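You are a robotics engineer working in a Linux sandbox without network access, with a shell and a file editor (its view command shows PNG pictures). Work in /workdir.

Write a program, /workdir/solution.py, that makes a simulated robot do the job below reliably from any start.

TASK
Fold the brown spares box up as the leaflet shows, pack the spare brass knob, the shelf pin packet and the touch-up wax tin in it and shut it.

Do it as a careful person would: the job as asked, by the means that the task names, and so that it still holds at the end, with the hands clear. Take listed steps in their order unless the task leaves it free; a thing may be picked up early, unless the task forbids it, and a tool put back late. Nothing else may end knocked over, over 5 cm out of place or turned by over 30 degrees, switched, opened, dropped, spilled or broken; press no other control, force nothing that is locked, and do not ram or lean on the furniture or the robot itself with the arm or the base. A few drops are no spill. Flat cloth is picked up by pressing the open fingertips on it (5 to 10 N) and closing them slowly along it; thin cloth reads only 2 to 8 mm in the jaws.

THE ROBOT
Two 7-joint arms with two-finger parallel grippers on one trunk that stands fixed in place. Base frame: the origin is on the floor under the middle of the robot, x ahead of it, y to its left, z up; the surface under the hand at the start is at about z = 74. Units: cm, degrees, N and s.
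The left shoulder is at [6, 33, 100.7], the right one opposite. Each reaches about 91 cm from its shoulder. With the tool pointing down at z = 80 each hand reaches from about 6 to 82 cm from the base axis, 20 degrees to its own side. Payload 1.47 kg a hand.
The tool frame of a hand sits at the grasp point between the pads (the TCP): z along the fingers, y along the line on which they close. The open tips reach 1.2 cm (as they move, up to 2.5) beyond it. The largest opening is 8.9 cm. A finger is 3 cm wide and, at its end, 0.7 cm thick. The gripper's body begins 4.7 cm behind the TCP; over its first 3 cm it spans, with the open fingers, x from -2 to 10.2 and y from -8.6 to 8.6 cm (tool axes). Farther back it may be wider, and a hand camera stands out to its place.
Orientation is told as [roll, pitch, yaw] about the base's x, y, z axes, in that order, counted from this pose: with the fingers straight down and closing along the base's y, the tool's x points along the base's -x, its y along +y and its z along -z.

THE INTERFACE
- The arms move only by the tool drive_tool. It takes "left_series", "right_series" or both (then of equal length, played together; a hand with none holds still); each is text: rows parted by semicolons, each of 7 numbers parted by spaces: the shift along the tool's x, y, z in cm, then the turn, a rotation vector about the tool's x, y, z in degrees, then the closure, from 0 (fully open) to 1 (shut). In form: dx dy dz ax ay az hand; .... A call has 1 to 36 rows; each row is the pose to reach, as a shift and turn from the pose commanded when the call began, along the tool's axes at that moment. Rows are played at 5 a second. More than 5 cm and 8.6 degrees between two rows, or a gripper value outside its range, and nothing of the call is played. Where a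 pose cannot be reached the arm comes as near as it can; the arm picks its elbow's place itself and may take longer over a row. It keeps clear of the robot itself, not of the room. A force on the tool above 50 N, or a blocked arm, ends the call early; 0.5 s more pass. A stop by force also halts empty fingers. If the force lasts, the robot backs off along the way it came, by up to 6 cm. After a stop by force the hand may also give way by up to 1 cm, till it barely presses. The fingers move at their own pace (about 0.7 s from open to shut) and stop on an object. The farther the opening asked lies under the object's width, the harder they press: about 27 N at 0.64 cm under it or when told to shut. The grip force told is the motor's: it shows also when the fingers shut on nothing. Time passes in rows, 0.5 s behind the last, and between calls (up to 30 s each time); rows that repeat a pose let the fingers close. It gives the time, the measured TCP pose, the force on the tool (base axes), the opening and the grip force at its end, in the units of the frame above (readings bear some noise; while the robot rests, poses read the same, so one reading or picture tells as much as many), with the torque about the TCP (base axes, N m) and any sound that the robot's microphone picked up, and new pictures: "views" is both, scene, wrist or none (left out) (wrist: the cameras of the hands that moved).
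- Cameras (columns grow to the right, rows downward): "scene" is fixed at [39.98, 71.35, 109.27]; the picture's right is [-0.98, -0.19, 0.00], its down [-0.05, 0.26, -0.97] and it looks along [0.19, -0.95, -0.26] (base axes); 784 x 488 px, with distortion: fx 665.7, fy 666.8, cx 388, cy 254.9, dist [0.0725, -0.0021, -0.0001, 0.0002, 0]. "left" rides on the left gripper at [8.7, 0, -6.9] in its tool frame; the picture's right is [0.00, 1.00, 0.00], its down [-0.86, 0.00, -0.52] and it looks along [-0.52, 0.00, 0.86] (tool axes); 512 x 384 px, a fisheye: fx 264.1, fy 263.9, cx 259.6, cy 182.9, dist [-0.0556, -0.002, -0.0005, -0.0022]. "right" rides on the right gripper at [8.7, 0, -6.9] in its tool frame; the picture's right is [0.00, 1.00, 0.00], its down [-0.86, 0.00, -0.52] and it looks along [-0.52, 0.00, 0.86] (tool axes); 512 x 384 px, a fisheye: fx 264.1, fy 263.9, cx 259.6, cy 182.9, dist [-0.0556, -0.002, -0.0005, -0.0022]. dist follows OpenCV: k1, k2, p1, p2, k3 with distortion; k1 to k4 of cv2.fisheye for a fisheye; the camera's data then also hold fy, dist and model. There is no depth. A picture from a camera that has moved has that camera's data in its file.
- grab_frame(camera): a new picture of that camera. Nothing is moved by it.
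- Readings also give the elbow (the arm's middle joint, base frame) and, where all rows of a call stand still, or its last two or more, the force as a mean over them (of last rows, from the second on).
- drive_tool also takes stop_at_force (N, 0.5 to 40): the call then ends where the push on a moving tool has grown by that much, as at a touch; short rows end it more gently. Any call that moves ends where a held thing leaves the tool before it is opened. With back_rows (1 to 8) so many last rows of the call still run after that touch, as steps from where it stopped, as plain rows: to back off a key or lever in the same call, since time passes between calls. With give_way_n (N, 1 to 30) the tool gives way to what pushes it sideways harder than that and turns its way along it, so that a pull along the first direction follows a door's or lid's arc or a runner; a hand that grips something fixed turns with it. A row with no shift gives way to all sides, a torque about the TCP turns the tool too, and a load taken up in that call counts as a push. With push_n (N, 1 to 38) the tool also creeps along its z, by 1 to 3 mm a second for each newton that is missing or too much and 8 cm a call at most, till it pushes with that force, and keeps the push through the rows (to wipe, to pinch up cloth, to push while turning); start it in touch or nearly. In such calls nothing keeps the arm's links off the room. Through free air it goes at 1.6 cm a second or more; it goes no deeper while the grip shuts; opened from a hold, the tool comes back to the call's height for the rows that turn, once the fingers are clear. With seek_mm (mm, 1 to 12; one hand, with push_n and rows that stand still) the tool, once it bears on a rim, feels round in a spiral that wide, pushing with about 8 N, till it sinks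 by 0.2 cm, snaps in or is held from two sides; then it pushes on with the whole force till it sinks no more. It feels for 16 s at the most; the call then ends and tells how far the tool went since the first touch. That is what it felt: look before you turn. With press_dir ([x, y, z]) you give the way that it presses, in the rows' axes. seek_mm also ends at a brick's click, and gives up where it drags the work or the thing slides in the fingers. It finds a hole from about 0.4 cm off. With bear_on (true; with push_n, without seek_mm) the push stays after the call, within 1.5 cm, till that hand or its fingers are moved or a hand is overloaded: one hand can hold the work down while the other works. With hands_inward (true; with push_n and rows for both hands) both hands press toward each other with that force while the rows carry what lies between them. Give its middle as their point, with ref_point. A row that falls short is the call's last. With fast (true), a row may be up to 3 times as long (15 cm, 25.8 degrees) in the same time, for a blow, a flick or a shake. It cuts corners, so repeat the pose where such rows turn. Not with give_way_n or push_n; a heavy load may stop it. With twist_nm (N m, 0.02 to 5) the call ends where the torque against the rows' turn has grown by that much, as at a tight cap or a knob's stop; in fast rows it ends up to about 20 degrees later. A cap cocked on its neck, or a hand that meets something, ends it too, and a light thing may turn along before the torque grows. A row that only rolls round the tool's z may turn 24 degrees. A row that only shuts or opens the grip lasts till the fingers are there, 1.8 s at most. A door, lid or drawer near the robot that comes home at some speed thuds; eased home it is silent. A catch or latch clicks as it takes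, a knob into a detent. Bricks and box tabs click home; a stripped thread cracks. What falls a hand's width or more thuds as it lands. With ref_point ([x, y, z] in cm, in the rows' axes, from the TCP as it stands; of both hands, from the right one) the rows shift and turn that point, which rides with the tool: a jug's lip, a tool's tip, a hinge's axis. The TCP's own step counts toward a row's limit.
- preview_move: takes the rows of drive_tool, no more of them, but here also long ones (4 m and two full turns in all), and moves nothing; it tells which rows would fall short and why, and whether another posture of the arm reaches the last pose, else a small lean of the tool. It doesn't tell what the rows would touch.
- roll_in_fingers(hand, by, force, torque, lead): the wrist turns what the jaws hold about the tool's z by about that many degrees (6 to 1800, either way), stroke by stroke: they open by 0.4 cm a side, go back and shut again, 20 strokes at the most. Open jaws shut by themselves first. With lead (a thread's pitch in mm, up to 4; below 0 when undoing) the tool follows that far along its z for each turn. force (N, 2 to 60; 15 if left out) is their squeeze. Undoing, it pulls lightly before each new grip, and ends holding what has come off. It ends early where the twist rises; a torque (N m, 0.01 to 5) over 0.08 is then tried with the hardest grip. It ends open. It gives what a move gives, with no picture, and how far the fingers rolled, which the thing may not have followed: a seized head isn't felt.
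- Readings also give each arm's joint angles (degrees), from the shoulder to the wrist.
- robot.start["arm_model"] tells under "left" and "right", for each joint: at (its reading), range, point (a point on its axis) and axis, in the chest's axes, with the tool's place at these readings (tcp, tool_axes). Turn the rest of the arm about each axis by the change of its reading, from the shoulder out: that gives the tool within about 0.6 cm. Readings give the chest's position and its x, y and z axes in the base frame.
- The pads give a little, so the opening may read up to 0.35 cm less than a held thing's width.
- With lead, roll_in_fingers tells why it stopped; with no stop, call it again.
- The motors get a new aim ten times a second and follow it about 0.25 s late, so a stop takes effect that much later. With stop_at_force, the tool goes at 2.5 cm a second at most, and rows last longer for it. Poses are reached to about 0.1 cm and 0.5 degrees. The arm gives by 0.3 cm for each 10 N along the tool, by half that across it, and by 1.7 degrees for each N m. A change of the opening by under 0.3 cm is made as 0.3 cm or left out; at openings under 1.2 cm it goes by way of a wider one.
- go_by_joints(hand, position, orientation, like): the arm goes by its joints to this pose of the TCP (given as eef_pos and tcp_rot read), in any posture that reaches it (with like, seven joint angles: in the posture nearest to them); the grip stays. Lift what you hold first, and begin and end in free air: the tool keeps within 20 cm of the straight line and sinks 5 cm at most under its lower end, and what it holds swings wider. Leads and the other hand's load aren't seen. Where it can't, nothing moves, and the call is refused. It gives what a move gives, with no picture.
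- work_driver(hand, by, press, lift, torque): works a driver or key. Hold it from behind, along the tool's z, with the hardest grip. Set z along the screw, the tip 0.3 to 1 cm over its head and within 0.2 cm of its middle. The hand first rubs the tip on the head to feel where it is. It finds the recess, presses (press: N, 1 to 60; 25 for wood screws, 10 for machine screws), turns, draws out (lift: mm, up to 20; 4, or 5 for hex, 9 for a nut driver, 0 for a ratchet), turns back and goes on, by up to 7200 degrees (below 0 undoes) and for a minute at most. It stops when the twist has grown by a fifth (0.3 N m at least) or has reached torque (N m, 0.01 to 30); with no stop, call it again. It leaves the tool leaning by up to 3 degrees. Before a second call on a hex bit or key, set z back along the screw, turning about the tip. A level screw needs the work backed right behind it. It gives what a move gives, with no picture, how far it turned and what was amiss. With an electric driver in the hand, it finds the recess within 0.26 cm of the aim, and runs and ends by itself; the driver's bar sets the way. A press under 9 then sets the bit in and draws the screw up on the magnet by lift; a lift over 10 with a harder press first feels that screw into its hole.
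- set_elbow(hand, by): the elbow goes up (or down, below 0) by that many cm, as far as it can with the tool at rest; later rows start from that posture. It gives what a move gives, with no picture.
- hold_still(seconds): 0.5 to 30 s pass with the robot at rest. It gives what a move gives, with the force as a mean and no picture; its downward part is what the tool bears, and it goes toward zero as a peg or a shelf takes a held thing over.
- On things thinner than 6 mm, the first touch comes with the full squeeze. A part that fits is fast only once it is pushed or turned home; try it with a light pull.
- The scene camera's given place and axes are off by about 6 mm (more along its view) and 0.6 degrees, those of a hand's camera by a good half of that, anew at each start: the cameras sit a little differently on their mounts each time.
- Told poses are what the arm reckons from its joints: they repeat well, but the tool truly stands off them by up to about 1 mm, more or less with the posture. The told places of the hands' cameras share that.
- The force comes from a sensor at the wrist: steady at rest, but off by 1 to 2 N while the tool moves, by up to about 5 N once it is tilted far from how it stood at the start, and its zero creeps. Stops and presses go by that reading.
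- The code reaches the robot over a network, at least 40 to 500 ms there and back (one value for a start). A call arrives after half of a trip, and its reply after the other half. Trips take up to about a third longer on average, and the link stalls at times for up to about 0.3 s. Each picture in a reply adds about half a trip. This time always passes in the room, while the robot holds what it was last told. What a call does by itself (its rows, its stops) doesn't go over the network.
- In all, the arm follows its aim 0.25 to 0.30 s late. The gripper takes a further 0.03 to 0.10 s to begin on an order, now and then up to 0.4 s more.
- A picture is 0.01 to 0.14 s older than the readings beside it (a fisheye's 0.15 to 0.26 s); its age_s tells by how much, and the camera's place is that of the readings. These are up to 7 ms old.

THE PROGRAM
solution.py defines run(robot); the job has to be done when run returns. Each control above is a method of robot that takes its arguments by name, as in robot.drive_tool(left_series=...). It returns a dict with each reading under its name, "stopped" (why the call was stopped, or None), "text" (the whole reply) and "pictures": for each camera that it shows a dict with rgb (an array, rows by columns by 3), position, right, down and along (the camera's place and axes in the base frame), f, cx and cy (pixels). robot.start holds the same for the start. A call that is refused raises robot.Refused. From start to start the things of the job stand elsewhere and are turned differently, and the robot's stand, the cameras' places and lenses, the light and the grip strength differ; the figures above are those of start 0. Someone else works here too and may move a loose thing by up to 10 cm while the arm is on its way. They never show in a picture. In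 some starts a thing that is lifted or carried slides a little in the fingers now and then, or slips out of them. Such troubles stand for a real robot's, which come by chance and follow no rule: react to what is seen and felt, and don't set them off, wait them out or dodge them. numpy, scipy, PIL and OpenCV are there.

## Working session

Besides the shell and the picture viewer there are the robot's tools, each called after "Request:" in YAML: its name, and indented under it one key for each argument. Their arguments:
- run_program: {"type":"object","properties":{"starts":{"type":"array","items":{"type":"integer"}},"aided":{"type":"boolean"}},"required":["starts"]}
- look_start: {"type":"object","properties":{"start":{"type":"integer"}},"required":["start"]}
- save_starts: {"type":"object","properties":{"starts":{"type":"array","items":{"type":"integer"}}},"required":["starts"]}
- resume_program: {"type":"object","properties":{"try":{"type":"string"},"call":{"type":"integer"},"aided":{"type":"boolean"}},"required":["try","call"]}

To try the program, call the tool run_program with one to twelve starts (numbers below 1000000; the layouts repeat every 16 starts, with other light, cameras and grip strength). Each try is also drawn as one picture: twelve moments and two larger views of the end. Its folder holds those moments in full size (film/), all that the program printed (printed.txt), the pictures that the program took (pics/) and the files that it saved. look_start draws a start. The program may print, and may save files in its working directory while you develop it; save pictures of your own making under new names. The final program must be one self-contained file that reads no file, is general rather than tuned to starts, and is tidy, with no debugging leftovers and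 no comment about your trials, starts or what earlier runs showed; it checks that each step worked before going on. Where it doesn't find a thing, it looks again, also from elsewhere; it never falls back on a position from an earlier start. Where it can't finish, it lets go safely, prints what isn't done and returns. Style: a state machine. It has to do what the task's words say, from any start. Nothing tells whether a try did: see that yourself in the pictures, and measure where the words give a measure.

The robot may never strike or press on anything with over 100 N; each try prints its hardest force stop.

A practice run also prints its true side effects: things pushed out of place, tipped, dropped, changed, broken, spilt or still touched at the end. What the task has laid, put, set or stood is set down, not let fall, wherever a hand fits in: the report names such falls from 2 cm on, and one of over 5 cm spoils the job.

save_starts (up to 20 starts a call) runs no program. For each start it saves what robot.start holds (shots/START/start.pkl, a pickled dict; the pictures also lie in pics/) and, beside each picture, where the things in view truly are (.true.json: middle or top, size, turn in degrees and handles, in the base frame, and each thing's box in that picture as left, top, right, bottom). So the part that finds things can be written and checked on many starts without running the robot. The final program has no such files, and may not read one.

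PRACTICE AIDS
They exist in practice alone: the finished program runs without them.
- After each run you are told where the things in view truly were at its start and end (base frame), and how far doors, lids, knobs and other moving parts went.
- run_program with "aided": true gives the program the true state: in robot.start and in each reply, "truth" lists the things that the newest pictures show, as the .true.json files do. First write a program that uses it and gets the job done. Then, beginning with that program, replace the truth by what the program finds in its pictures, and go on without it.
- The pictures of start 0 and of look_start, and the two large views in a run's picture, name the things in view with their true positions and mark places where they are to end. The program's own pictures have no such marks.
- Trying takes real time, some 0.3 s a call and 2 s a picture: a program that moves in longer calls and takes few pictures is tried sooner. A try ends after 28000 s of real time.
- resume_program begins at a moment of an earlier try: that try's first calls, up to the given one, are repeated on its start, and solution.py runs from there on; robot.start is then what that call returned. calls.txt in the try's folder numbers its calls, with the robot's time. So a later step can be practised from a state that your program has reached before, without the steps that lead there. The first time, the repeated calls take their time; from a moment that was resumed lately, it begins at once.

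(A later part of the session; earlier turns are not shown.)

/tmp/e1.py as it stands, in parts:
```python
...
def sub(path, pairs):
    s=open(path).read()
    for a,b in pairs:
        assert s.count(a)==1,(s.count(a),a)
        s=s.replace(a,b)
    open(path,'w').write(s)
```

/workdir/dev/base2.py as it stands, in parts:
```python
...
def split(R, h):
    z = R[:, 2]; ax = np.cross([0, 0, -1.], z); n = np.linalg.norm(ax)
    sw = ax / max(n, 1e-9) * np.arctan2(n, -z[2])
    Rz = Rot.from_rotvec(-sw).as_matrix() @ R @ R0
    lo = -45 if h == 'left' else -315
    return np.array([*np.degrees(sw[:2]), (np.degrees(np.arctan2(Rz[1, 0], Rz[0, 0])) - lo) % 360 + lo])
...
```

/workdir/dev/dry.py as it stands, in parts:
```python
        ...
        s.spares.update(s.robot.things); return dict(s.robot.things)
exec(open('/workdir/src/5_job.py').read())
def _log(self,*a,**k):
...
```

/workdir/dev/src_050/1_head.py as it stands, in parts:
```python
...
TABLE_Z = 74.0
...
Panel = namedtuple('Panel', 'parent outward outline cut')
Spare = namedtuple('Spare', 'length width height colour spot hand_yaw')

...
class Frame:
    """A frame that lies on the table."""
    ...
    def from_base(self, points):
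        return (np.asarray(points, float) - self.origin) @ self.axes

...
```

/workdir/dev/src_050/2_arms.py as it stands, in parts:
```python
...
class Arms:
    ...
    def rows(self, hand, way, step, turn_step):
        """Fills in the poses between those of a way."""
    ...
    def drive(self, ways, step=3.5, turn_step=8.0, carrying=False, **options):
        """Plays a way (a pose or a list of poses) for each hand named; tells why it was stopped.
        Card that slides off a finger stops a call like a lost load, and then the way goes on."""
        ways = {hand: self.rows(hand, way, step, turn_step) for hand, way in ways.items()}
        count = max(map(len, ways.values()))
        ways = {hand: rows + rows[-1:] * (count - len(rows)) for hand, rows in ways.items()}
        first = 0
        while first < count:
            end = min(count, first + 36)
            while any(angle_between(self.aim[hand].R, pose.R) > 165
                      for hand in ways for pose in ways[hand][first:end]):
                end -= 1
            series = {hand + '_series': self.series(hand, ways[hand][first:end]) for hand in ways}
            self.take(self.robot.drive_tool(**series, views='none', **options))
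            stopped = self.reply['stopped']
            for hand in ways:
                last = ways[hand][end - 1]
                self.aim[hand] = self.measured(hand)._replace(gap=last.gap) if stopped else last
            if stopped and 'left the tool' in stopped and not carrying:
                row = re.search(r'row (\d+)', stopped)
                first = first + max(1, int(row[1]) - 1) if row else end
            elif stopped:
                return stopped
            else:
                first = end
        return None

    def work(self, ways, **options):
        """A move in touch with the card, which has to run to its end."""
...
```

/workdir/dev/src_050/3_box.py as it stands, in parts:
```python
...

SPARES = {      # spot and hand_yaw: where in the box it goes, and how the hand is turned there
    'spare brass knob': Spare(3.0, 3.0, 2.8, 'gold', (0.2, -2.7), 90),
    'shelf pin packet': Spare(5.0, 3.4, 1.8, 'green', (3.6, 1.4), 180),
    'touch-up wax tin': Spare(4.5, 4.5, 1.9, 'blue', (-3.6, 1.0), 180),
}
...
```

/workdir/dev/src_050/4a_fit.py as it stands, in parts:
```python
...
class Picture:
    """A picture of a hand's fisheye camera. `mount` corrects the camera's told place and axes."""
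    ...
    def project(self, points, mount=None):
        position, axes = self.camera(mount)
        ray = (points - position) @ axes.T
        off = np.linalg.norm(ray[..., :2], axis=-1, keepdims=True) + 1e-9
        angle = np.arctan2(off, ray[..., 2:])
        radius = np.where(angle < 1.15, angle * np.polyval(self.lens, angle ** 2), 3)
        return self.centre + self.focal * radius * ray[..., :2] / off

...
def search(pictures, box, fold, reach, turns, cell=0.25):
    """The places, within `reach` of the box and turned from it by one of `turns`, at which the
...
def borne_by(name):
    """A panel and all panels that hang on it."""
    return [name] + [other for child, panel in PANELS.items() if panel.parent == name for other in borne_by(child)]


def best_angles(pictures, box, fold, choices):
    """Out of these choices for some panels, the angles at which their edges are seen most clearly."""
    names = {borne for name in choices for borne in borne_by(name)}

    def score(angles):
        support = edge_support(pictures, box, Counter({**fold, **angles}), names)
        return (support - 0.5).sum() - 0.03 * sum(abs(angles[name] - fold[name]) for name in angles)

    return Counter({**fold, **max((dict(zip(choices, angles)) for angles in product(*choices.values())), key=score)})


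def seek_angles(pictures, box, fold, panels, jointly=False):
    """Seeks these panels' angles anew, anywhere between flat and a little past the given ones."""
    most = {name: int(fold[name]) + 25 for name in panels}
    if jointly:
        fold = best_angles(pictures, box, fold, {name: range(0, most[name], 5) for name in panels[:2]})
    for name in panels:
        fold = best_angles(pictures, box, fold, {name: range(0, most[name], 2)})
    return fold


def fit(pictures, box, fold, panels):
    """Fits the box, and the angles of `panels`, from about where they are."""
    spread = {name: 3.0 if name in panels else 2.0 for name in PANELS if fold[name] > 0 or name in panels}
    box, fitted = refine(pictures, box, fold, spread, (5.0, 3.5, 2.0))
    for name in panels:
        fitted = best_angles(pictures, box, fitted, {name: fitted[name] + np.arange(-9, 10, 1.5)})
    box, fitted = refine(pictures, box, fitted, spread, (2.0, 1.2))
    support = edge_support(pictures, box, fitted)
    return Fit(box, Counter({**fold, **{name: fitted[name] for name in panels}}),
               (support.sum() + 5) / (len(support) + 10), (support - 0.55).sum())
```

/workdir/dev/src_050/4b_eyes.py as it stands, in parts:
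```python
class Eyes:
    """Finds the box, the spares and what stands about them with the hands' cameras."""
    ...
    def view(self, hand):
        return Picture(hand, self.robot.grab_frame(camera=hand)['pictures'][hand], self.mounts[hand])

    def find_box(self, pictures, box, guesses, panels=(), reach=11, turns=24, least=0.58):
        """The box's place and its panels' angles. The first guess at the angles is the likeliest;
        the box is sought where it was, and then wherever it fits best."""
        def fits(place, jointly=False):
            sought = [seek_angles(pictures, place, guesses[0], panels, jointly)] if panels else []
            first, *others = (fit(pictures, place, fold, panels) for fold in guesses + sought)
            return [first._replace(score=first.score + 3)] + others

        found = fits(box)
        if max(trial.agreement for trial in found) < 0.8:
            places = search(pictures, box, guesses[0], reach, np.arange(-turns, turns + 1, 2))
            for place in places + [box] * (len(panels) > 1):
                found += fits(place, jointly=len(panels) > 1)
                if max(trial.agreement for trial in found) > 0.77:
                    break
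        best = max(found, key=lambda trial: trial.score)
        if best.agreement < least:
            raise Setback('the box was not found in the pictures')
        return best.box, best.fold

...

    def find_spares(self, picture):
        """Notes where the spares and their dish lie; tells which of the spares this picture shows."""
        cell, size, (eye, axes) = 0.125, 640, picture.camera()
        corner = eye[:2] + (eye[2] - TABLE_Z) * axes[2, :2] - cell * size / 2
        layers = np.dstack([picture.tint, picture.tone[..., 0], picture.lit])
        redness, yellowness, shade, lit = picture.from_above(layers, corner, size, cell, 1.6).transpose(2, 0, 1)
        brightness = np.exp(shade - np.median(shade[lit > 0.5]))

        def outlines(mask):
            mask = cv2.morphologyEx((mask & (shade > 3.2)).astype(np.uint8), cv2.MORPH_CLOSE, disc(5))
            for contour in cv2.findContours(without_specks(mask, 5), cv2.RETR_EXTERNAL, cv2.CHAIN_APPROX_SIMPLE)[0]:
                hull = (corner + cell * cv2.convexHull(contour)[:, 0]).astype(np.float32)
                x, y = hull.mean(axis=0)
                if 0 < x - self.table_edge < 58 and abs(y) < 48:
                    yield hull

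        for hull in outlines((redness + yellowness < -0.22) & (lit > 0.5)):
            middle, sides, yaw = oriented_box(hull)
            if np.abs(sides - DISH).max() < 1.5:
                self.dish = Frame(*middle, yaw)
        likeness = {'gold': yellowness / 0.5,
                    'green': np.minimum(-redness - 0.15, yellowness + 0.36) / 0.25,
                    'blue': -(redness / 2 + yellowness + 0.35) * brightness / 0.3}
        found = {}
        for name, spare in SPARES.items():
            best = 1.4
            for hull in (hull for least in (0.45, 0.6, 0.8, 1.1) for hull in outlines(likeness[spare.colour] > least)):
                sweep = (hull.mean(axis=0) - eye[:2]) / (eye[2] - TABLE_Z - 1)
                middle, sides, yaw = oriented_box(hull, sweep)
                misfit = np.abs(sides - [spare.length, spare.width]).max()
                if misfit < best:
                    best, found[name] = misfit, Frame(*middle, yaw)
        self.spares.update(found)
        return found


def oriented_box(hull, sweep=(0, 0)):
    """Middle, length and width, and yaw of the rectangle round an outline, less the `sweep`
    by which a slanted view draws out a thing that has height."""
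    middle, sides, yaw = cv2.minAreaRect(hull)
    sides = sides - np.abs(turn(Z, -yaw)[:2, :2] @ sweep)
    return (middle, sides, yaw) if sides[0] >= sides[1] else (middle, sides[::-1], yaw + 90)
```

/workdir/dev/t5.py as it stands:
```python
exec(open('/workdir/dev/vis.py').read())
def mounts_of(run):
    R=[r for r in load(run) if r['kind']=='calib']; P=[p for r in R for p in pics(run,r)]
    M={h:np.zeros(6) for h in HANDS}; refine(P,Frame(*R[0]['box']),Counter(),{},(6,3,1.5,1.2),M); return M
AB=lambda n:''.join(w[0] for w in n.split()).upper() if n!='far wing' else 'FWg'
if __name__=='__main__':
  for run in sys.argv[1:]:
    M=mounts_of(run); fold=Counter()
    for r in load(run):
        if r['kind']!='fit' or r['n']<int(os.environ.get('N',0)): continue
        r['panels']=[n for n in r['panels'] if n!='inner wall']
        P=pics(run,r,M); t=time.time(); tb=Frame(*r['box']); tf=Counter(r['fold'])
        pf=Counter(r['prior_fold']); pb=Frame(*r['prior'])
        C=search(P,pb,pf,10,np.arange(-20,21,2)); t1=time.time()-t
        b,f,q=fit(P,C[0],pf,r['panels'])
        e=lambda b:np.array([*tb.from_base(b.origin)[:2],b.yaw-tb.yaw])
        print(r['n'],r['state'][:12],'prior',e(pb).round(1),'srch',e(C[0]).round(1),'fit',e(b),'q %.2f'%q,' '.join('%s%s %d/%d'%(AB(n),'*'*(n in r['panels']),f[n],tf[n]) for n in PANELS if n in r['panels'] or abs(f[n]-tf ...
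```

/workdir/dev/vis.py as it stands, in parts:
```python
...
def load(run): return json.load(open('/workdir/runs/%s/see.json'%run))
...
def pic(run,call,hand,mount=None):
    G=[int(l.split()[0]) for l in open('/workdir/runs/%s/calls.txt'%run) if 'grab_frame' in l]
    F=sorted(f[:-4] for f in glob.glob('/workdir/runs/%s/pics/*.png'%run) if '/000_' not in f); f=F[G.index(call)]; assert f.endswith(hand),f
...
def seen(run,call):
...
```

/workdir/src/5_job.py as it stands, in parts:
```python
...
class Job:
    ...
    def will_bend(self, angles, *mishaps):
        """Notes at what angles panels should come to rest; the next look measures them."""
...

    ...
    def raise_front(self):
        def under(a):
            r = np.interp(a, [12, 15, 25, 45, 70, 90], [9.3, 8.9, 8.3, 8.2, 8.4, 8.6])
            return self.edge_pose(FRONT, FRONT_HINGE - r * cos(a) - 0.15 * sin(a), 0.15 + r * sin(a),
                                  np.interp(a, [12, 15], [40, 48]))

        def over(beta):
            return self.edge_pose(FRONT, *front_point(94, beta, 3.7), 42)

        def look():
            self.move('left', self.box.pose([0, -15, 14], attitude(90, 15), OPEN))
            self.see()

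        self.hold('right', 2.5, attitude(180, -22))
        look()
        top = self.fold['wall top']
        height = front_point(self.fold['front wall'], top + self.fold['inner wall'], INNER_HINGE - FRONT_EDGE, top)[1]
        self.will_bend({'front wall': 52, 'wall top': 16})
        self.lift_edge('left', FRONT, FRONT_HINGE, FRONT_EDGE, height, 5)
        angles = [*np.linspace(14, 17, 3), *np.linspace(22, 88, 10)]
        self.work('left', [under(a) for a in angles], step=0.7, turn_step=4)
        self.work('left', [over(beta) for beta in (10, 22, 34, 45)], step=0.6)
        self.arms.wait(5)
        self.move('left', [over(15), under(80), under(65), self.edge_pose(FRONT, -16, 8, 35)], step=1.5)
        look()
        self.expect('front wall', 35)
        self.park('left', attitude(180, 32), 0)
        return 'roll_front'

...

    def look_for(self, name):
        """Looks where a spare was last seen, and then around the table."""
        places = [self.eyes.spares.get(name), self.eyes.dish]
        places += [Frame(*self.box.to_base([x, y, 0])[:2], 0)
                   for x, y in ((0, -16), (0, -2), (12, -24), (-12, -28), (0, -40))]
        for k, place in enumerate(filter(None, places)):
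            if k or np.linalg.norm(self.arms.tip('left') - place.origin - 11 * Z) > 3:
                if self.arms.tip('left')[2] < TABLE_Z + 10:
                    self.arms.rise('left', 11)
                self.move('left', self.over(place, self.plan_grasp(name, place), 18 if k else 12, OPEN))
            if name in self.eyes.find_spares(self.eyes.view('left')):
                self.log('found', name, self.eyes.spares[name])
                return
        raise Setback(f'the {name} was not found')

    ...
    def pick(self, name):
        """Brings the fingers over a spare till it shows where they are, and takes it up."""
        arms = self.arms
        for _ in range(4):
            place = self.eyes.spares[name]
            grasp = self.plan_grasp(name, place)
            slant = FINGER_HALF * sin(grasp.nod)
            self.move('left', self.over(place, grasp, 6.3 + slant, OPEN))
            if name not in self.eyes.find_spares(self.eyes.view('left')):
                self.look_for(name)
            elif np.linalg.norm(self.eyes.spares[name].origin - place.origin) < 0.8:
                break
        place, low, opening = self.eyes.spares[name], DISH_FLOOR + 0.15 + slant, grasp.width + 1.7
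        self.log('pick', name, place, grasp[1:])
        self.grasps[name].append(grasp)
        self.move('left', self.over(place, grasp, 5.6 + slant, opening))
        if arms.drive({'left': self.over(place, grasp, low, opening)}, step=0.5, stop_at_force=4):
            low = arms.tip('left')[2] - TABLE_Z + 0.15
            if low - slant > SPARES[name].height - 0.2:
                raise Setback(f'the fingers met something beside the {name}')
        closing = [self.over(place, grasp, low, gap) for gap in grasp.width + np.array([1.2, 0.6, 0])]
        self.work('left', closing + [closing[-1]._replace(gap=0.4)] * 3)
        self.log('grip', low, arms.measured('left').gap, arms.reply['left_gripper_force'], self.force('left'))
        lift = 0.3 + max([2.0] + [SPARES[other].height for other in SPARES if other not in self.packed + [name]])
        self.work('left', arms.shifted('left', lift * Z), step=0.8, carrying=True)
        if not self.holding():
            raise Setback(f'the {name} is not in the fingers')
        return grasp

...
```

View /workdir/v/a.png

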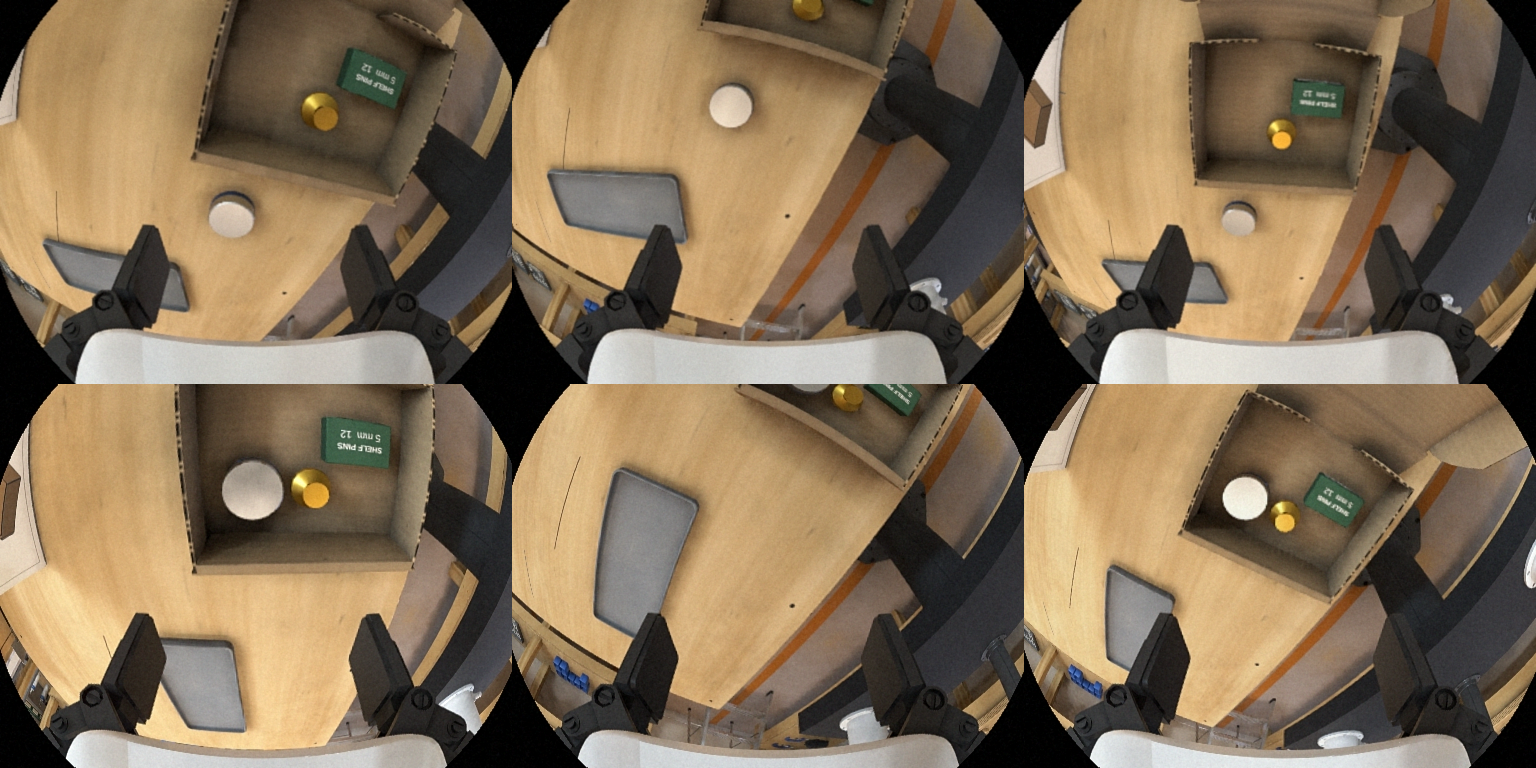

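```bash
cd /workdir && cat /tmp/e1.py; cat dev/t7.py | head -40; sed -n 1,60p dev/t12.py
```

```text
import re
def sub(path, pairs):
    s=open(path).read()
    for a,b in pairs:
        assert s.count(a)==1,(s.count(a),a)
        s=s.replace(a,b)
    open(path,'w').write(s)
__name__='x'; exec(open('/workdir/dev/t5.py').read())
def rep(e,found,T):
    o=[]
    for n in SPARES:
        if n in found and n in T:
            l=found[n]; o.append('%s %s %.1fx%.1f'%(n.split()[-1],(l.frame.origin-T[n]['centre'])[:2],l.length,l.width)+(' %.0f'%wrap(l.frame.yaw-T[n]['yaw'],180) if 'pin' in n else ''))
        else: o.append('-')
    if e.dish and 'spares dish' in T: o.append('dish %s %.0f'%((e.dish.origin-T['spares dish']['centre'])[:2].round(1),wrap(e.dish.yaw-90-T['spares dish']['yaw'],180)))
    return ' | '.join(o)
ims=[]
for k in range(16):
    st,T=shot(k); P=[Picture(h,st['pictures'][h],np.zeros(6)) for h in HANDS]; e=Eyes(None); t=time.time()
    b,_=e.find_box(P,Frame(56,-10,180),Counter(),(),24,70); e.map_table(P,b); f=e.find_spares(P[0])
    print(k,'edge',e.table_edge,EDGE[k],rep(e,f,T),'%.1fs'%(time.time()-t))
    im=np.ascontiguousarray(P[0].from_above(P[0].rgb,(15,-60),220,.5,0)[...,::-1])
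    for x,y,_ in e.obstacles: im[int((y+60)*2),int((x-15)*2),1]=0
    ims.append(im.transpose(1,0,2)[::-1,::-1])
cv2.imwrite('v/a.png',np.vstack([np.hstack(ims[i:i+6]+[ims[0]*0]*(6-len(ims[i:i+6]))) for i in range(0,16,6)]))
for run in ('043_start1','043_start13','043_start6'):
    M=mounts_of(run)
    for r in load(run):
        if r['kind']=='spare':
            e=Eyes(None); e.table_edge=28; f=e.find_spares(pics(run,r,M)[0]); print(run[-2:],r['n'],r['name'].split()[-1],rep(e,f,r['things']))
# replays the recorded looks of a batch with the present vision
exec(open('/workdir/dev/vis.py').read())
import multiprocessing as mp
cv2.setNumThreads(1)
AB=lambda n:''.join(w[0] for w in n.split()).upper() if n!='far wing' else 'FWg'
def one(a):
    run,call=a; r,P=seen(run,call); tb,tf=Frame(*r['box']),Counter(r['fold']); t=time.process_time()
    pf=Counter({n:v if n in r['panels'] or abs(v-tf[n])<5 else tf[n] for n,v in r['prior_fold'].items()})
    if r['state']=='fold_sides' and len(r['panels'])==2: pf.update({n:20-pf[n] for n in r['panels']})
    try: b,f=Eyes(None).find_box(P,Frame(*r['prior']),[pf],r['panels'])
    except Setback: return run,call,r['state'],np.full(3,9.),{},0
    return run,call,r['state'],np.array([*tb.from_base(b.origin)[:2],b.yaw-tb.yaw]),{AB(n):round(f[n]-tf[n]) for n in r['panels']},time.process_time()-t
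J=[(os.path.basename(run),r['call']) for run in sorted(glob.glob('/workdir/runs/%s_*'%sys.argv[1])) for i,r in enumerate(load(os.path.basename(run))) if r['box'] and r['state']!='survey' and (r['panels'] or i<4) and i<30 and (len(sys.argv)<3 or r['state'] in sys.argv[2:])]
with mp.Pool(2) as p: R=p.map(one,J)
for st in dict.fromkeys(r[2] for r in R):
    S=[r for r in R if r[2]==st]; E=np.array([r[3] for r in S]); A={}
    for r in S:
        for n,v in r[4].items(): A.setdefault(n,[]).append(v)
    print(st,len(S),'mean',E.mean(0),'max',abs(E).max(0),' '.join('%s %d..%d'%(n,min(v),max(v)) for n,v in A.items()),'%.1fs'%np.mean([r[5] for r in S]))
for r in R:
    if abs(r[3][:2]).max()>.3 or abs(r[3][2])>.8 or any(abs(v)>9 for v in r[4].values()): print(r[:5])
```

```bash
cd /workdir && cat dev/vis.py; cat runs/050_start34/pics/378_left.json | head -c 700
```

```text
import json,glob,time,sys
exec(''.join(open('/workdir/src/'+f).read() for f in ('1_head.py','2_arms.py','3_box.py','4a_fit.py')))
import os
if os.path.exists('/workdir/src/4b_eyes.py'): exec(open('/workdir/src/4b_eyes.py').read())
np.set_printoptions(precision=2,suppress=True,linewidth=200)
def load(run): return json.load(open('/workdir/runs/%s/see.json'%run))
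def datas(run,r):
    z=np.load('/workdir/runs/%s/see%03d.npz'%(run,r['n'])); return {h:dict(c,rgb=z[h]) for h,c in r['cams'].items()}
def pics(run,r,mounts=None): return [Picture(h,d,(mounts or {}).get(h,np.zeros(6))) for h,d in datas(run,r).items()]
def overlay(p,box,fold,k=2,mask=False):
    im=cv2.resize(p.rgb[...,::-1],None,fx=k,fy=k,interpolation=cv2.INTER_CUBIC).copy()
    if mask: im[cv2.resize(p.usable,None,fx=k,fy=k)<0.5,0]=200
    e=Edges(p,box,fold)
    for u,v in p.project(e.points(place_panels(box,fold))): cv2.circle(im,(int(round((u+.5)*k-.5)),int(round((v+.5)*k-.5))),1,(0,255,0),-1)
    return im
import pickle
def shot(k):
    st=pickle.load(open('/workdir/shots/%d/start.pkl'%k,'rb')); T={}
    for n in ('left','right','scene'):
        for t in json.load(open(f'/workdir/shots/{k}/pics/000_{n}.true.json'))['things']: T[t['name']]=t
    return st,T
EDGE=[43,28.5,38,43,38,33,43,43,29,48,33,38,34,28,43,43]
def pic(run,call,hand,mount=None):
    G=[int(l.split()[0]) for l in open('/workdir/runs/%s/calls.txt'%run) if 'grab_frame' in l]
    F=sorted(f[:-4] for f in glob.glob('/workdir/runs/%s/pics/*.png'%run) if '/000_' not in f); f=F[G.index(call)]; assert f.endswith(hand),f
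    d=json.load(open(f+'.json')); d['rgb']=cv2.imread(f+'.png')[...,::-1].copy()
    return Picture(hand,d,np.zeros(6) if mount is None else np.array(mount))
def seen(run,call):
    r=next(r for r in load(run) if r['call']==call); n=len(r['hands'])
    return r,[pic(run,r['calls'][i] if 'calls' in r else call-n+1+i,h,r['mounts'][h]) for i,h in enumerate(r['hands'])]
{"position": [50.86, 2.12, 100.08], "right": [-0.9386, -0.345, -0.0063], "down": [-0.2987, 0.8031, 0.5156], "along": [-0.1728, 0.4858, -0.8568], "f": 264.1, "cx": 259.6, "cy": 182.9, "fy": 263.9, "dist": [-0.0556, -0.002, -0.0005, -0.0022], "model": "fisheye", "age_s": 0.204}
```

```bash
cd /workdir && cat > /tmp/p1.py <<'EOF'
exec(open('/tmp/e1.py').read())
sub('src/1_head.py',[("'length width height colour spot hand_yaw'","'length width height colours spot hand_yaw'")])
sub('src/3_box.py',[
("SPARES = {      # spot and hand_yaw: where in the box it goes, and how the hand is turned there\n",
 "SPARES = {      # colours: of its top, then of its underside; spot and hand_yaw: where and how it goes in the box\n"),
("2.8, 'gold',","2.8, ['gold'],"),("1.8, 'green',","1.8, ['green'],"),("1.9, 'blue',","1.9, ['blue', 'silver'],")])
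sub('src/4b_eyes.py',[
("    def find_spares(self, picture):\n        \"\"\"Notes where the spares and their dish lie; tells which of the spares this picture shows.\"\"\"\n",
 "    def find_spares(self, picture, handled=()):\n        \"\"\"Notes where the spares and their dish lie; tells which of the spares this picture shows.\n        Those that have been handled may lie upside down.\"\"\"\n"),
("""                    'blue': -(redness / 2 + yellowness + 0.35) * brightness / 0.3}
        found = {}
        for name, spare in SPARES.items():
            best = 1.4
            for hull in (hull for least in (0.45, 0.6, 0.8, 1.1) for hull in outlines(likeness[spare.colour] > least)):
                sweep = (hull.mean(axis=0) - eye[:2]) / (eye[2] - TABLE_Z - 1)
                middle, sides, yaw = oriented_box(hull, sweep)
                misfit = np.abs(sides - [spare.length, spare.width]).max()
                if misfit < best:
                    best, found[name] = misfit, Frame(*middle, yaw)
""","""                    'blue': -(redness / 2 + yellowness + 0.35) * brightness / 0.3,
                    'silver': -(redness + yellowness) * (brightness > 0.6) / 0.35}
        found = {}
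        for name, spare in SPARES.items():
            best = 1.4
            for side, colour in enumerate(spare.colours[:1 + (name in handled)]):
                for hull in (hull for least in (0.45, 0.6, 0.8, 1.1) for hull in outlines(likeness[colour] > least)):
                    sweep = (hull.mean(axis=0) - eye[:2]) / (eye[2] - TABLE_Z - 1)
                    middle, sides, yaw = oriented_box(hull, sweep)
                    misfit = np.abs(sides - [spare.length, spare.width]).max() + 0.7 * side
                    if misfit < best:
                        best, found[name] = misfit, Frame(*middle, yaw)
""")])
sub('src/2_arms.py',[
("""            if stopped and 'left the tool' in stopped and not carrying:
                row = re.search(r'row (\\d+)', stopped)
                first = first + max(1, int(row[1]) - 1) if row else end
            elif stopped:
                return stopped
            else:
                first = end
        return None
""","""            if stopped and 'left the tool' in stopped and not carrying:
                row = re.search(r'row (\\d+)', stopped)
                first = first + max(1, int(row[1]) - 1) if row else end
                rest = {hand: rows[first:] for hand, rows in ways.items()}
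                return self.drive(rest, step, turn_step, **options)
            if stopped:
                return stopped
            first = end
        return None
""")])
sub('src/5_job.py',[
("self.will_bend({'front wall': 52, 'wall top': 16})","self.will_bend({'front wall': 52, 'wall top': 16}, {'front wall': 0, 'wall top': 0})"),
("            if name in self.eyes.find_spares(self.eyes.view('left')):\n                self.log('found'","            if self.in_view(name):\n                self.log('found'"),
("            if name not in self.eyes.find_spares(self.eyes.view('left')):\n","            if not self.in_view(name):\n"),
("    def look_for(self, name):\n","    def in_view(self, name):\n        return name in self.eyes.find_spares(self.eyes.view('left'), [name] if self.grasps[name] else [])\n\n    def look_for(self, name):\n"),
])
EOF
python /tmp/p1.py && cat > dev/t18.py <<'EOF'
# silver finder on all left pictures of the pack phase
exec(open('/workdir/dev/vis.py').read())
import multiprocessing as mp
cv2.setNumThreads(1)
TIN='touch-up wax tin'
def one(run):
    log=open('/workdir/runs/%s/log.txt'%run).read(); out=[]
    m=re.search(r'== pack call (\d+)',log)
    if not m: return out
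    e=re.search(r'== close_wings call (\d+)',log); first,last=int(m[1]),int(e[1]) if e else 9999
    G=[int(l.split()[0]) for l in open('/workdir/runs/%s/calls.txt'%run) if 'grab_frame' in l]
    F=sorted(f[:-4] for f in glob.glob('/workdir/runs/%s/pics/*.png'%run) if '/000_' not in f)
    edge=float(re.search(r'plan ([\d.]+)',log)[1]); M=load(run)[-1]['mounts']['left']
    for call,f in list(zip(G,F)):
        if first<call<=min(last,first+95) and f.endswith('left'):
            p=pic(run,call,'left',M); E=Eyes(None); E.table_edge=edge
            a=E.find_spares(p).get(TIN); b=E.find_spares(p,[TIN]).get(TIN)
            if b and (not a or np.linalg.norm(a.origin-b.origin)>.01): out.append((run,f[-8:],a and a.origin[:2].round(1),b.origin[:2].round(1)))
    return out
with mp.Pool(2) as p:
    for o in p.map(one,[os.path.basename(r) for r in sorted(glob.glob('/workdir/runs/050_*')+glob.glob('/workdir/runs/049_*'))]):
        for x in o: print(*x)
EOF
time python dev/t18.py
```

```text
049_start19 329_left None [47.1 -8.1]
049_start39 400_left None [46.9 -7.3]
049_start41 332_left None [53.5 -7.4]
049_start46 337_left None [46.3 -7.4]
049_start50 318_left None [66.9 31.2]
049_start50 335_left None [46.9 -8.7]
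050_start16 500_left None [ 45.5 -23.3]
050_start16 510_left [67.  10.2] [72.3 10.5]
050_start22 359_left None [48.6 -8.9]
050_start27 356_left None [ 46.9 -16.7]
050_start27 377_left None [ 54.4 -12.4]
050_start27 383_left None [ 54.5 -12.3]
050_start27 398_left None [ 54.4 -12.4]
050_start27 404_left None [ 54.4 -12.3]
050_start27 419_left None [ 54.2 -12.6]
050_start34 371_left None [52.3  9.2]
050_start34 374_left None [52.3  9.2]
050_start34 376_left None [52.5  9.3]
050_start34 378_left None [52.3  9.3]
050_start34 380_left None [52.3  8.8]
050_start34 382_left None [52.3  9.3]
050_start34 384_left None [52.6  9.5]
050_start34 392_left None [52.3  9.2]
050_start34 395_left None [52.3  9.1]
050_start34 397_left None [52.5  9.3]
050_start34 399_left None [52.2  9.1]
050_start34 401_left None [52.5  9.1]
050_start34 403_left None [52.2  9.3]
050_start34 405_left None [52.6  9.3]
050_start34 413_left None [52.4  9.3]
050_start34 416_left None [52.3  9.1]
real	0m28.282s
user	0m45.577s
sys	0m3.605s
```

```bash
cd /workdir && python - <<'EOF'
exec(open('/workdir/dev/vis.py').read())
ims=[]
for run,f in (('049_start19','329'),('049_start50','318'),('050_start16','510'),('050_start16','500'),('050_start27','356'),('050_start27','377')):
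    ims.append(cv2.imread('runs/%s/pics/%s_left.png'%(run,f)))
cv2.imwrite('v/a.png',np.vstack([np.hstack(ims[:3]),np.hstack(ims[3:])]))
EOF
```

```text
(no output)
```

View /workdir/v/a.png

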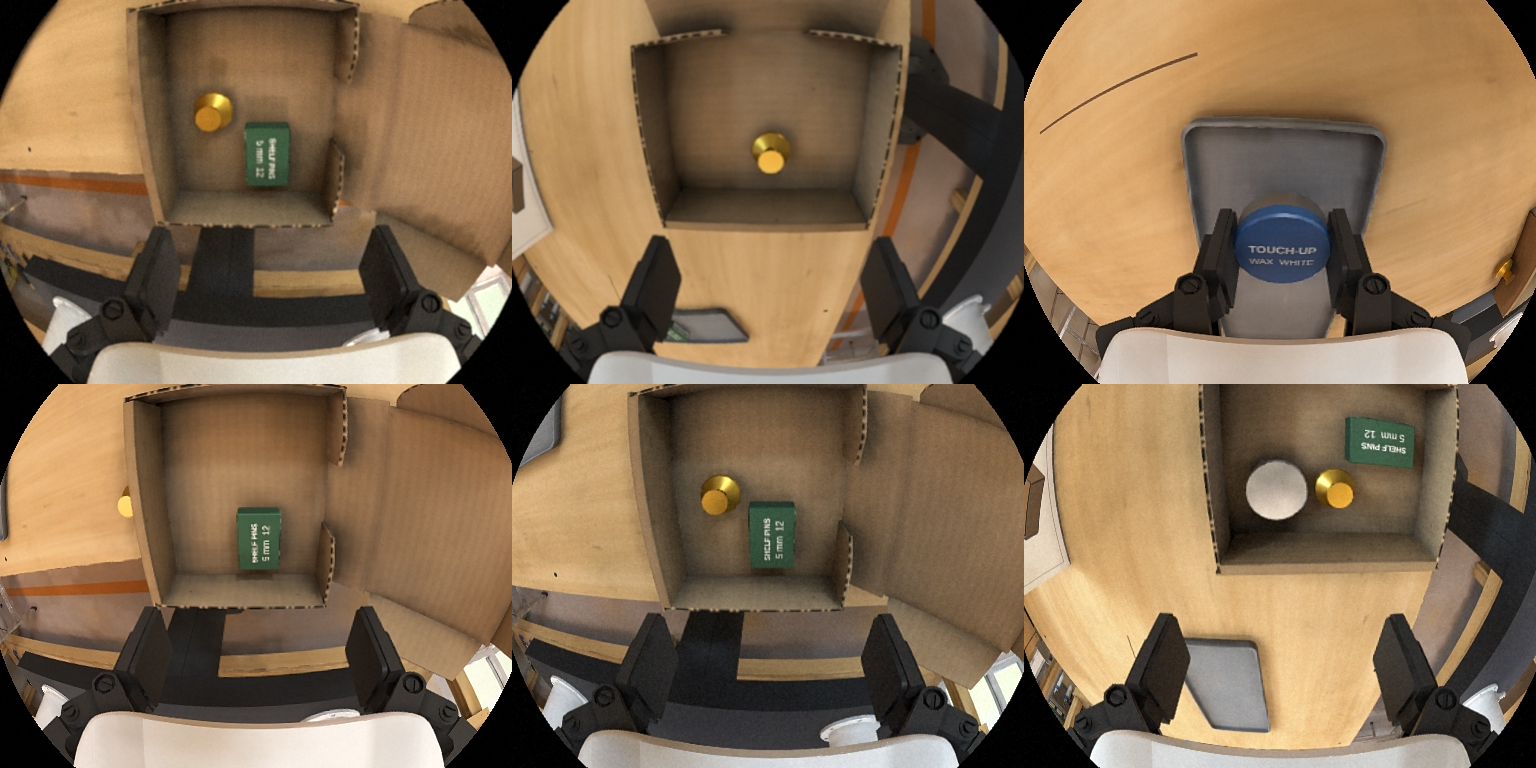

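```bash
cd /workdir && cat > /tmp/p1.py <<'EOF'
exec(open('/tmp/e1.py').read())
sub('src/4b_eyes.py',[
("'silver': -(redness + yellowness) * (brightness > 0.6) / 0.35}","'silver': -np.maximum(redness, 0.4 * yellowness) * (brightness > 0.7) / 0.12}"),
("""                    misfit = np.abs(sides - [spare.length, spare.width]).max() + 0.7 * side
""","""                    misfit = np.abs(sides - [spare.length, spare.width]).max()
                    if side:
                        misfit += 0.7 + 5 * abs(cv2.contourArea(hull) / cv2.minEnclosingCircle(hull)[1] ** 2 / np.pi - 1)
""")])
EOF
python /tmp/p1.py; python dev/t18.py
```

```text
050_start27 377_left None [ 54.4 -12.4]
050_start27 383_left None [ 54.5 -12.4]
050_start27 404_left None [ 54.3 -12.4]
050_start27 419_left None [ 54.3 -12.6]
050_start34 371_left None [52.3  9.3]
050_start34 392_left None [52.4  9.3]
050_start34 399_left None [52.2  9.2]
```

```bash
cd /workdir && python - <<'EOF'
exec(open('/workdir/dev/vis.py').read())
for run,f,c in (('050_start34','374',(52.3,9.2)),('050_start34','378',(52.3,9.2)),('050_start34','380',(52.3,9.2)),('050_start27','377',(54.4,-12.4)),('050_start27','383',(54.4,-12.4)),('049_start19','329',(47.1,-8.1)),('050_start16','510',(72.3,10.5))):
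    d=json.load(open('runs/%s/pics/%s_left.json'%(run,f))); d['rgb']=cv2.imread('runs/%s/pics/%s_left.png'%(run,f))[...,::-1].copy(); p=Picture('left',d,np.zeros(6))
    u,v=p.project(np.array([*c,75.8])).astype(int); print(run,f,p.tint[v-4:v+5,u-4:u+5].mean((0,1)),np.exp(p.tone[v,u,0]-np.median(p.tone[...,0][p.lit>.5])).round(2))
EOF
```

```text
050_start34 374 [-0.1  -0.23] 1.43
050_start34 378 [-0.11 -0.22] 1.47
050_start34 380 [-0.1 -0.2] 1.37
050_start27 377 [-0.11 -0.23] 1.21
050_start27 383 [-0.17 -0.24] 1.71
049_start19 329 [-0.4  -0.11] 0.74
050_start16 510 [-0.18 -0.35] 0.75
```

```bash
cd /workdir && cat > /tmp/p1.py <<'EOF'
exec(open('/tmp/e1.py').read())
sub('src/4b_eyes.py',[
("'silver': -np.maximum(redness, 0.4 * yellowness) * (brightness > 0.7) / 0.12}","'silver': -yellowness * (brightness > 0.85) * (redness > -0.3) / 0.2}"),
("""                        misfit += 0.7 + 5 * abs(cv2.contourArea(hull) / cv2.minEnclosingCircle(hull)[1] ** 2 / np.pi - 1)
""","""                        roundness = cv2.contourArea(hull) / (np.pi * cv2.minEnclosingCircle(hull)[1] ** 2)
                        misfit += 0.7 if roundness > 0.8 else np.inf
""")])
EOF
python /tmp/p1.py; python dev/t18.py
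```

```text
050_start27 377_left None [ 54.4 -12.4]
050_start27 383_left None [ 54.5 -12.3]
050_start27 398_left None [ 54.4 -12.4]
050_start27 404_left None [ 54.4 -12.3]
050_start27 419_left None [ 54.3 -12.6]
050_start34 371_left None [52.4  9.3]
050_start34 378_left None [52.3  9.3]
050_start34 382_left None [52.4  9.3]
050_start34 392_left None [52.4  9.3]
050_start34 399_left None [52.2  9.3]
050_start34 403_left None [52.4  9.4]
050_start34 405_left None [52.2  9.2]
050_start34 413_left None [52.4  9.2]
```

```bash
cd /workdir && cat > /tmp/p1.py <<'EOF'
exec(open('/tmp/e1.py').read())
sub('src/4a_fit.py',[
('''    """Out of these choices for some panels, the angles at which their edges are seen most clearly."""
    names = {borne for name in choices for borne in borne_by(name)}
''','''    """Out of these choices of angles for some panels, the one at which their edges show best."""
    names = {borne for name in choices[0] for borne in borne_by(name)}
'''),
("    return Counter({**fold, **max((dict(zip(choices, angles)) for angles in product(*choices.values())), key=score)})",
 "    return Counter({**fold, **max(choices, key=score)})"),
('''    most = {name: int(fold[name]) + 25 for name in panels}
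    if jointly:
        fold = best_angles(pictures, box, fold, {name: range(0, most[name], 5) for name in panels[:2]})
    for name in panels:
        fold = best_angles(pictures, box, fold, {name: range(0, most[name], 2)})
''','''    most = {name: int(fold[name]) + 25 for name in panels}
    if jointly:
        first, *others = panels
        pairs = product(range(0, most[first], 5), range(0, max(map(most.get, others)), 5))
        fold = best_angles(pictures, box, fold, [{first: a, **dict.fromkeys(others, b)} for a, b in pairs])
    for name in panels:
        fold = best_angles(pictures, box, fold, [{name: a} for a in range(0, most[name], 2)])
'''),
("best_angles(pictures, box, fitted, {name: fitted[name] + np.arange(-9, 10, 1.5)})","best_angles(pictures, box, fitted, [{name: fitted[name] + a} for a in np.arange(-9, 10, 1.5)])")])
sub('src/4b_eyes.py',[("found = fits(box)\n","found = fits(box, jointly=len(panels) > 2)\n")])
EOF
python /tmp/p1.py; cat > dev/t19.py <<'EOF'
# looks at the roll, with all three panels free
exec(open('/workdir/dev/vis.py').read())
import multiprocessing as mp
cv2.setNumThreads(1)
ROLL=['front wall','wall top','inner wall']
def one(a):
    run,call=a; r,P=seen(run,call); tb,tf=Frame(*r['box']),Counter(r['fold']); t=time.process_time()
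    G=[Counter(g) for g in r.get('guesses',[r['prior_fold']])]
    if len(r['panels'])==2 and tf['inner wall']>5 or G[0]['inner wall']>5: G[0].update({n:v-G[0][n] for n,v in zip(ROLL,(53,50,62))})
    try: b,f=Eyes(None).find_box(P,Frame(*r['prior']),G,ROLL,*((18,40) if len(r['panels'])==3 else ()))
    except Setback: return run,call,'lost'
    return run,call,r['state'],len(r['panels']),np.array([*tb.from_base(b.origin)[:2],b.yaw-tb.yaw]),[round(f[n]) for n in ROLL],[round(tf[n]) for n in ROLL],'%.0fs'%(time.process_time()-t)
J=[(os.path.basename(run),r['call']) for pat in sys.argv[1:] for run in sorted(glob.glob('/workdir/runs/'+pat)) for r in load(os.path.basename(run)) if r['box'] and 'front wall' in r['panels'] and r['state']!='raise_front']
with mp.Pool(2) as p:
    for r in p.map(one,J): print(*r)
EOF
time python dev/t19.py 050_start16 050_start25 045_start16 '049_start4*'
```

```text
050_start16 235 roll_front 2 [-0.05 -0.08 -0.25] [56, 4, 6] [51, 16, 1] 3s
050_start16 272 free_wall_top 3 [ 0.11 -0.03  0.16] [74, 50, 67] [29, 47, 32] 11s
050_start16 284 roll_front 2 [ 0.09 -0.19 -0.01] [29, 55, 50] [29, 47, 32] 5s
050_start16 307 seat_tabs 3 [ 0.03 -0.08  0.04] [43, 42, 26] [39, 41, 32] 11s
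050_start16 319 roll_front 2 [ 0.04 -0.19 -0.22] [40, 48, 53] [39, 41, 32] 4s
050_start25 196 roll_front 2 [-0.25  0.08 -0.81] [51, 9, 10] [51, 15, 1] 3s
050_start25 233 free_wall_top 3 [ 0.12 -0.13 -0.18] [59, 50, 70] [40, 12, 0] 11s
050_start25 245 roll_front 2 [-0.13 -0.15 -0.54] [47, 39, 47] [41, 12, 0] 23s
050_start25 282 free_wall_top 3 [ 0.03 -0.04 -0.58] [34, 16, 12] [41, 13, 0] 12s
050_start25 294 roll_front 2 [0.06 0.15 0.06] [49, 28, 67] [41, 13, 0] 25s
050_start25 318 seat_tabs 3 [ 0.15 -0.12 -0.08] [56, 25, 13] [40, 12, 0] 11s
050_start25 330 roll_front 2 [ 0.13 -0.18 -0.46] [52, 50, 41] [41, 12, 0] 25s
050_start25 354 seat_tabs 3 [ 0.13 -0.12  0.16] [54, 34, 42] [52, 54, 18] 6s
050_start25 366 roll_front 2 [ 0.34  0.01 -0.07] [51, 46, 43] [52, 54, 18] 24s
050_start25 389 seat_tabs 3 [ 0.15 -0.19  0.  ] [56, 37, 55] [52, 57, 33] 5s
050_start25 401 roll_front 2 [0.29 0.07 0.05] [51, 42, 51] [52, 57, 33] 10s
050_start25 424 seat_tabs 3 [ 0.13 -0.13 -0.07] [54, 38, 56] [52, 34, 59] 6s
050_start25 436 roll_front 2 [ 0.37  0.52 -0.48] [46, 40, 54] [52, 34, 59] 10s
050_start25 452 roll_front 3 [ 0.15 -0.19 -0.04] [54, 53, 60] [52, 45, 58] 5s
050_start25 464 roll_front 2 [ 0.32 -0.04 -0.33] [52, 45, 60] [52, 45, 58] 10s
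050_start25 487 seat_tabs 3 [ 0.16 -0.16  0.06] [54, 37, 60] [52, 31, 63] 5s
045_start16 172 roll_front 2 [-0.03 -0.28 -0.06] [59, 3, 0] [52, 14, 1] 3s
045_start16 203 lock_front 3 [ 0.08 -0.03 -0.08] [53, 52, 63] [53, 52, 61] 5s
045_start16 215 roll_front 2 [ 0.07 -0.22  0.05] [54, 49, 63] [52, 52, 61] 4s
045_start16 245 lock_front 3 [ 0.05 -0.02  0.2 ] [52, 55, 63] [53, 52, 62] 5s
045_start16 257 roll_front 2 [ 0.09 -0.21 -0.08] [53, 49, 64] [52, 51, 62] 4s
045_start16 287 lock_front 3 [ 0.09 -0.03  0.09] [53, 50, 67] [53, 49, 63] 5s
045_start16 299 roll_front 2 [ 0.08 -0.13  0.04] [53, 48, 64] [52, 49, 63] 4s
045_start16 329 lock_front 3 [ 0.13 -0.04  0.14] [53, 51, 67] [53, 48, 64] 5s
045_start16 341 roll_front 2 [ 0.05 -0.21 -0.11] [54, 48, 63] [52, 48, 64] 4s
045_start16 371 lock_front 3 [ 0.06 -0.08 -0.35] [51, 59, 51] [52, 48, 64] 5s
049_start41 176 roll_front 2 [ 0.   -0.02 -0.5 ] [53, 14, 0] [52, 15, 1] 3s
049_start42 178 roll_front 2 [ 0.02 -0.16  0.3 ] [48, 19, 3] [52, 14, 1] 3s
049_start43 176 roll_front 2 [ 0.09 -0.1  -0.14] [50, 20, 4] [52, 15, 1] 3s
049_start44 202 roll_front 2 [ 0.2  -0.17 -0.04] [49, 18, 5] [52, 15, 1] 6s
049_start46 181 roll_front 2 [ 0.14 -0.   -0.37] [49, 20, 3] [51, 15, 1] 3s
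049_start48 178 roll_front 2 [ 0.04 -0.05 -0.06] [51, 8, 10] [51, 14, 1] 3s
real	2m35.265s
user	4m50.832s
sys	0m1.085s
```

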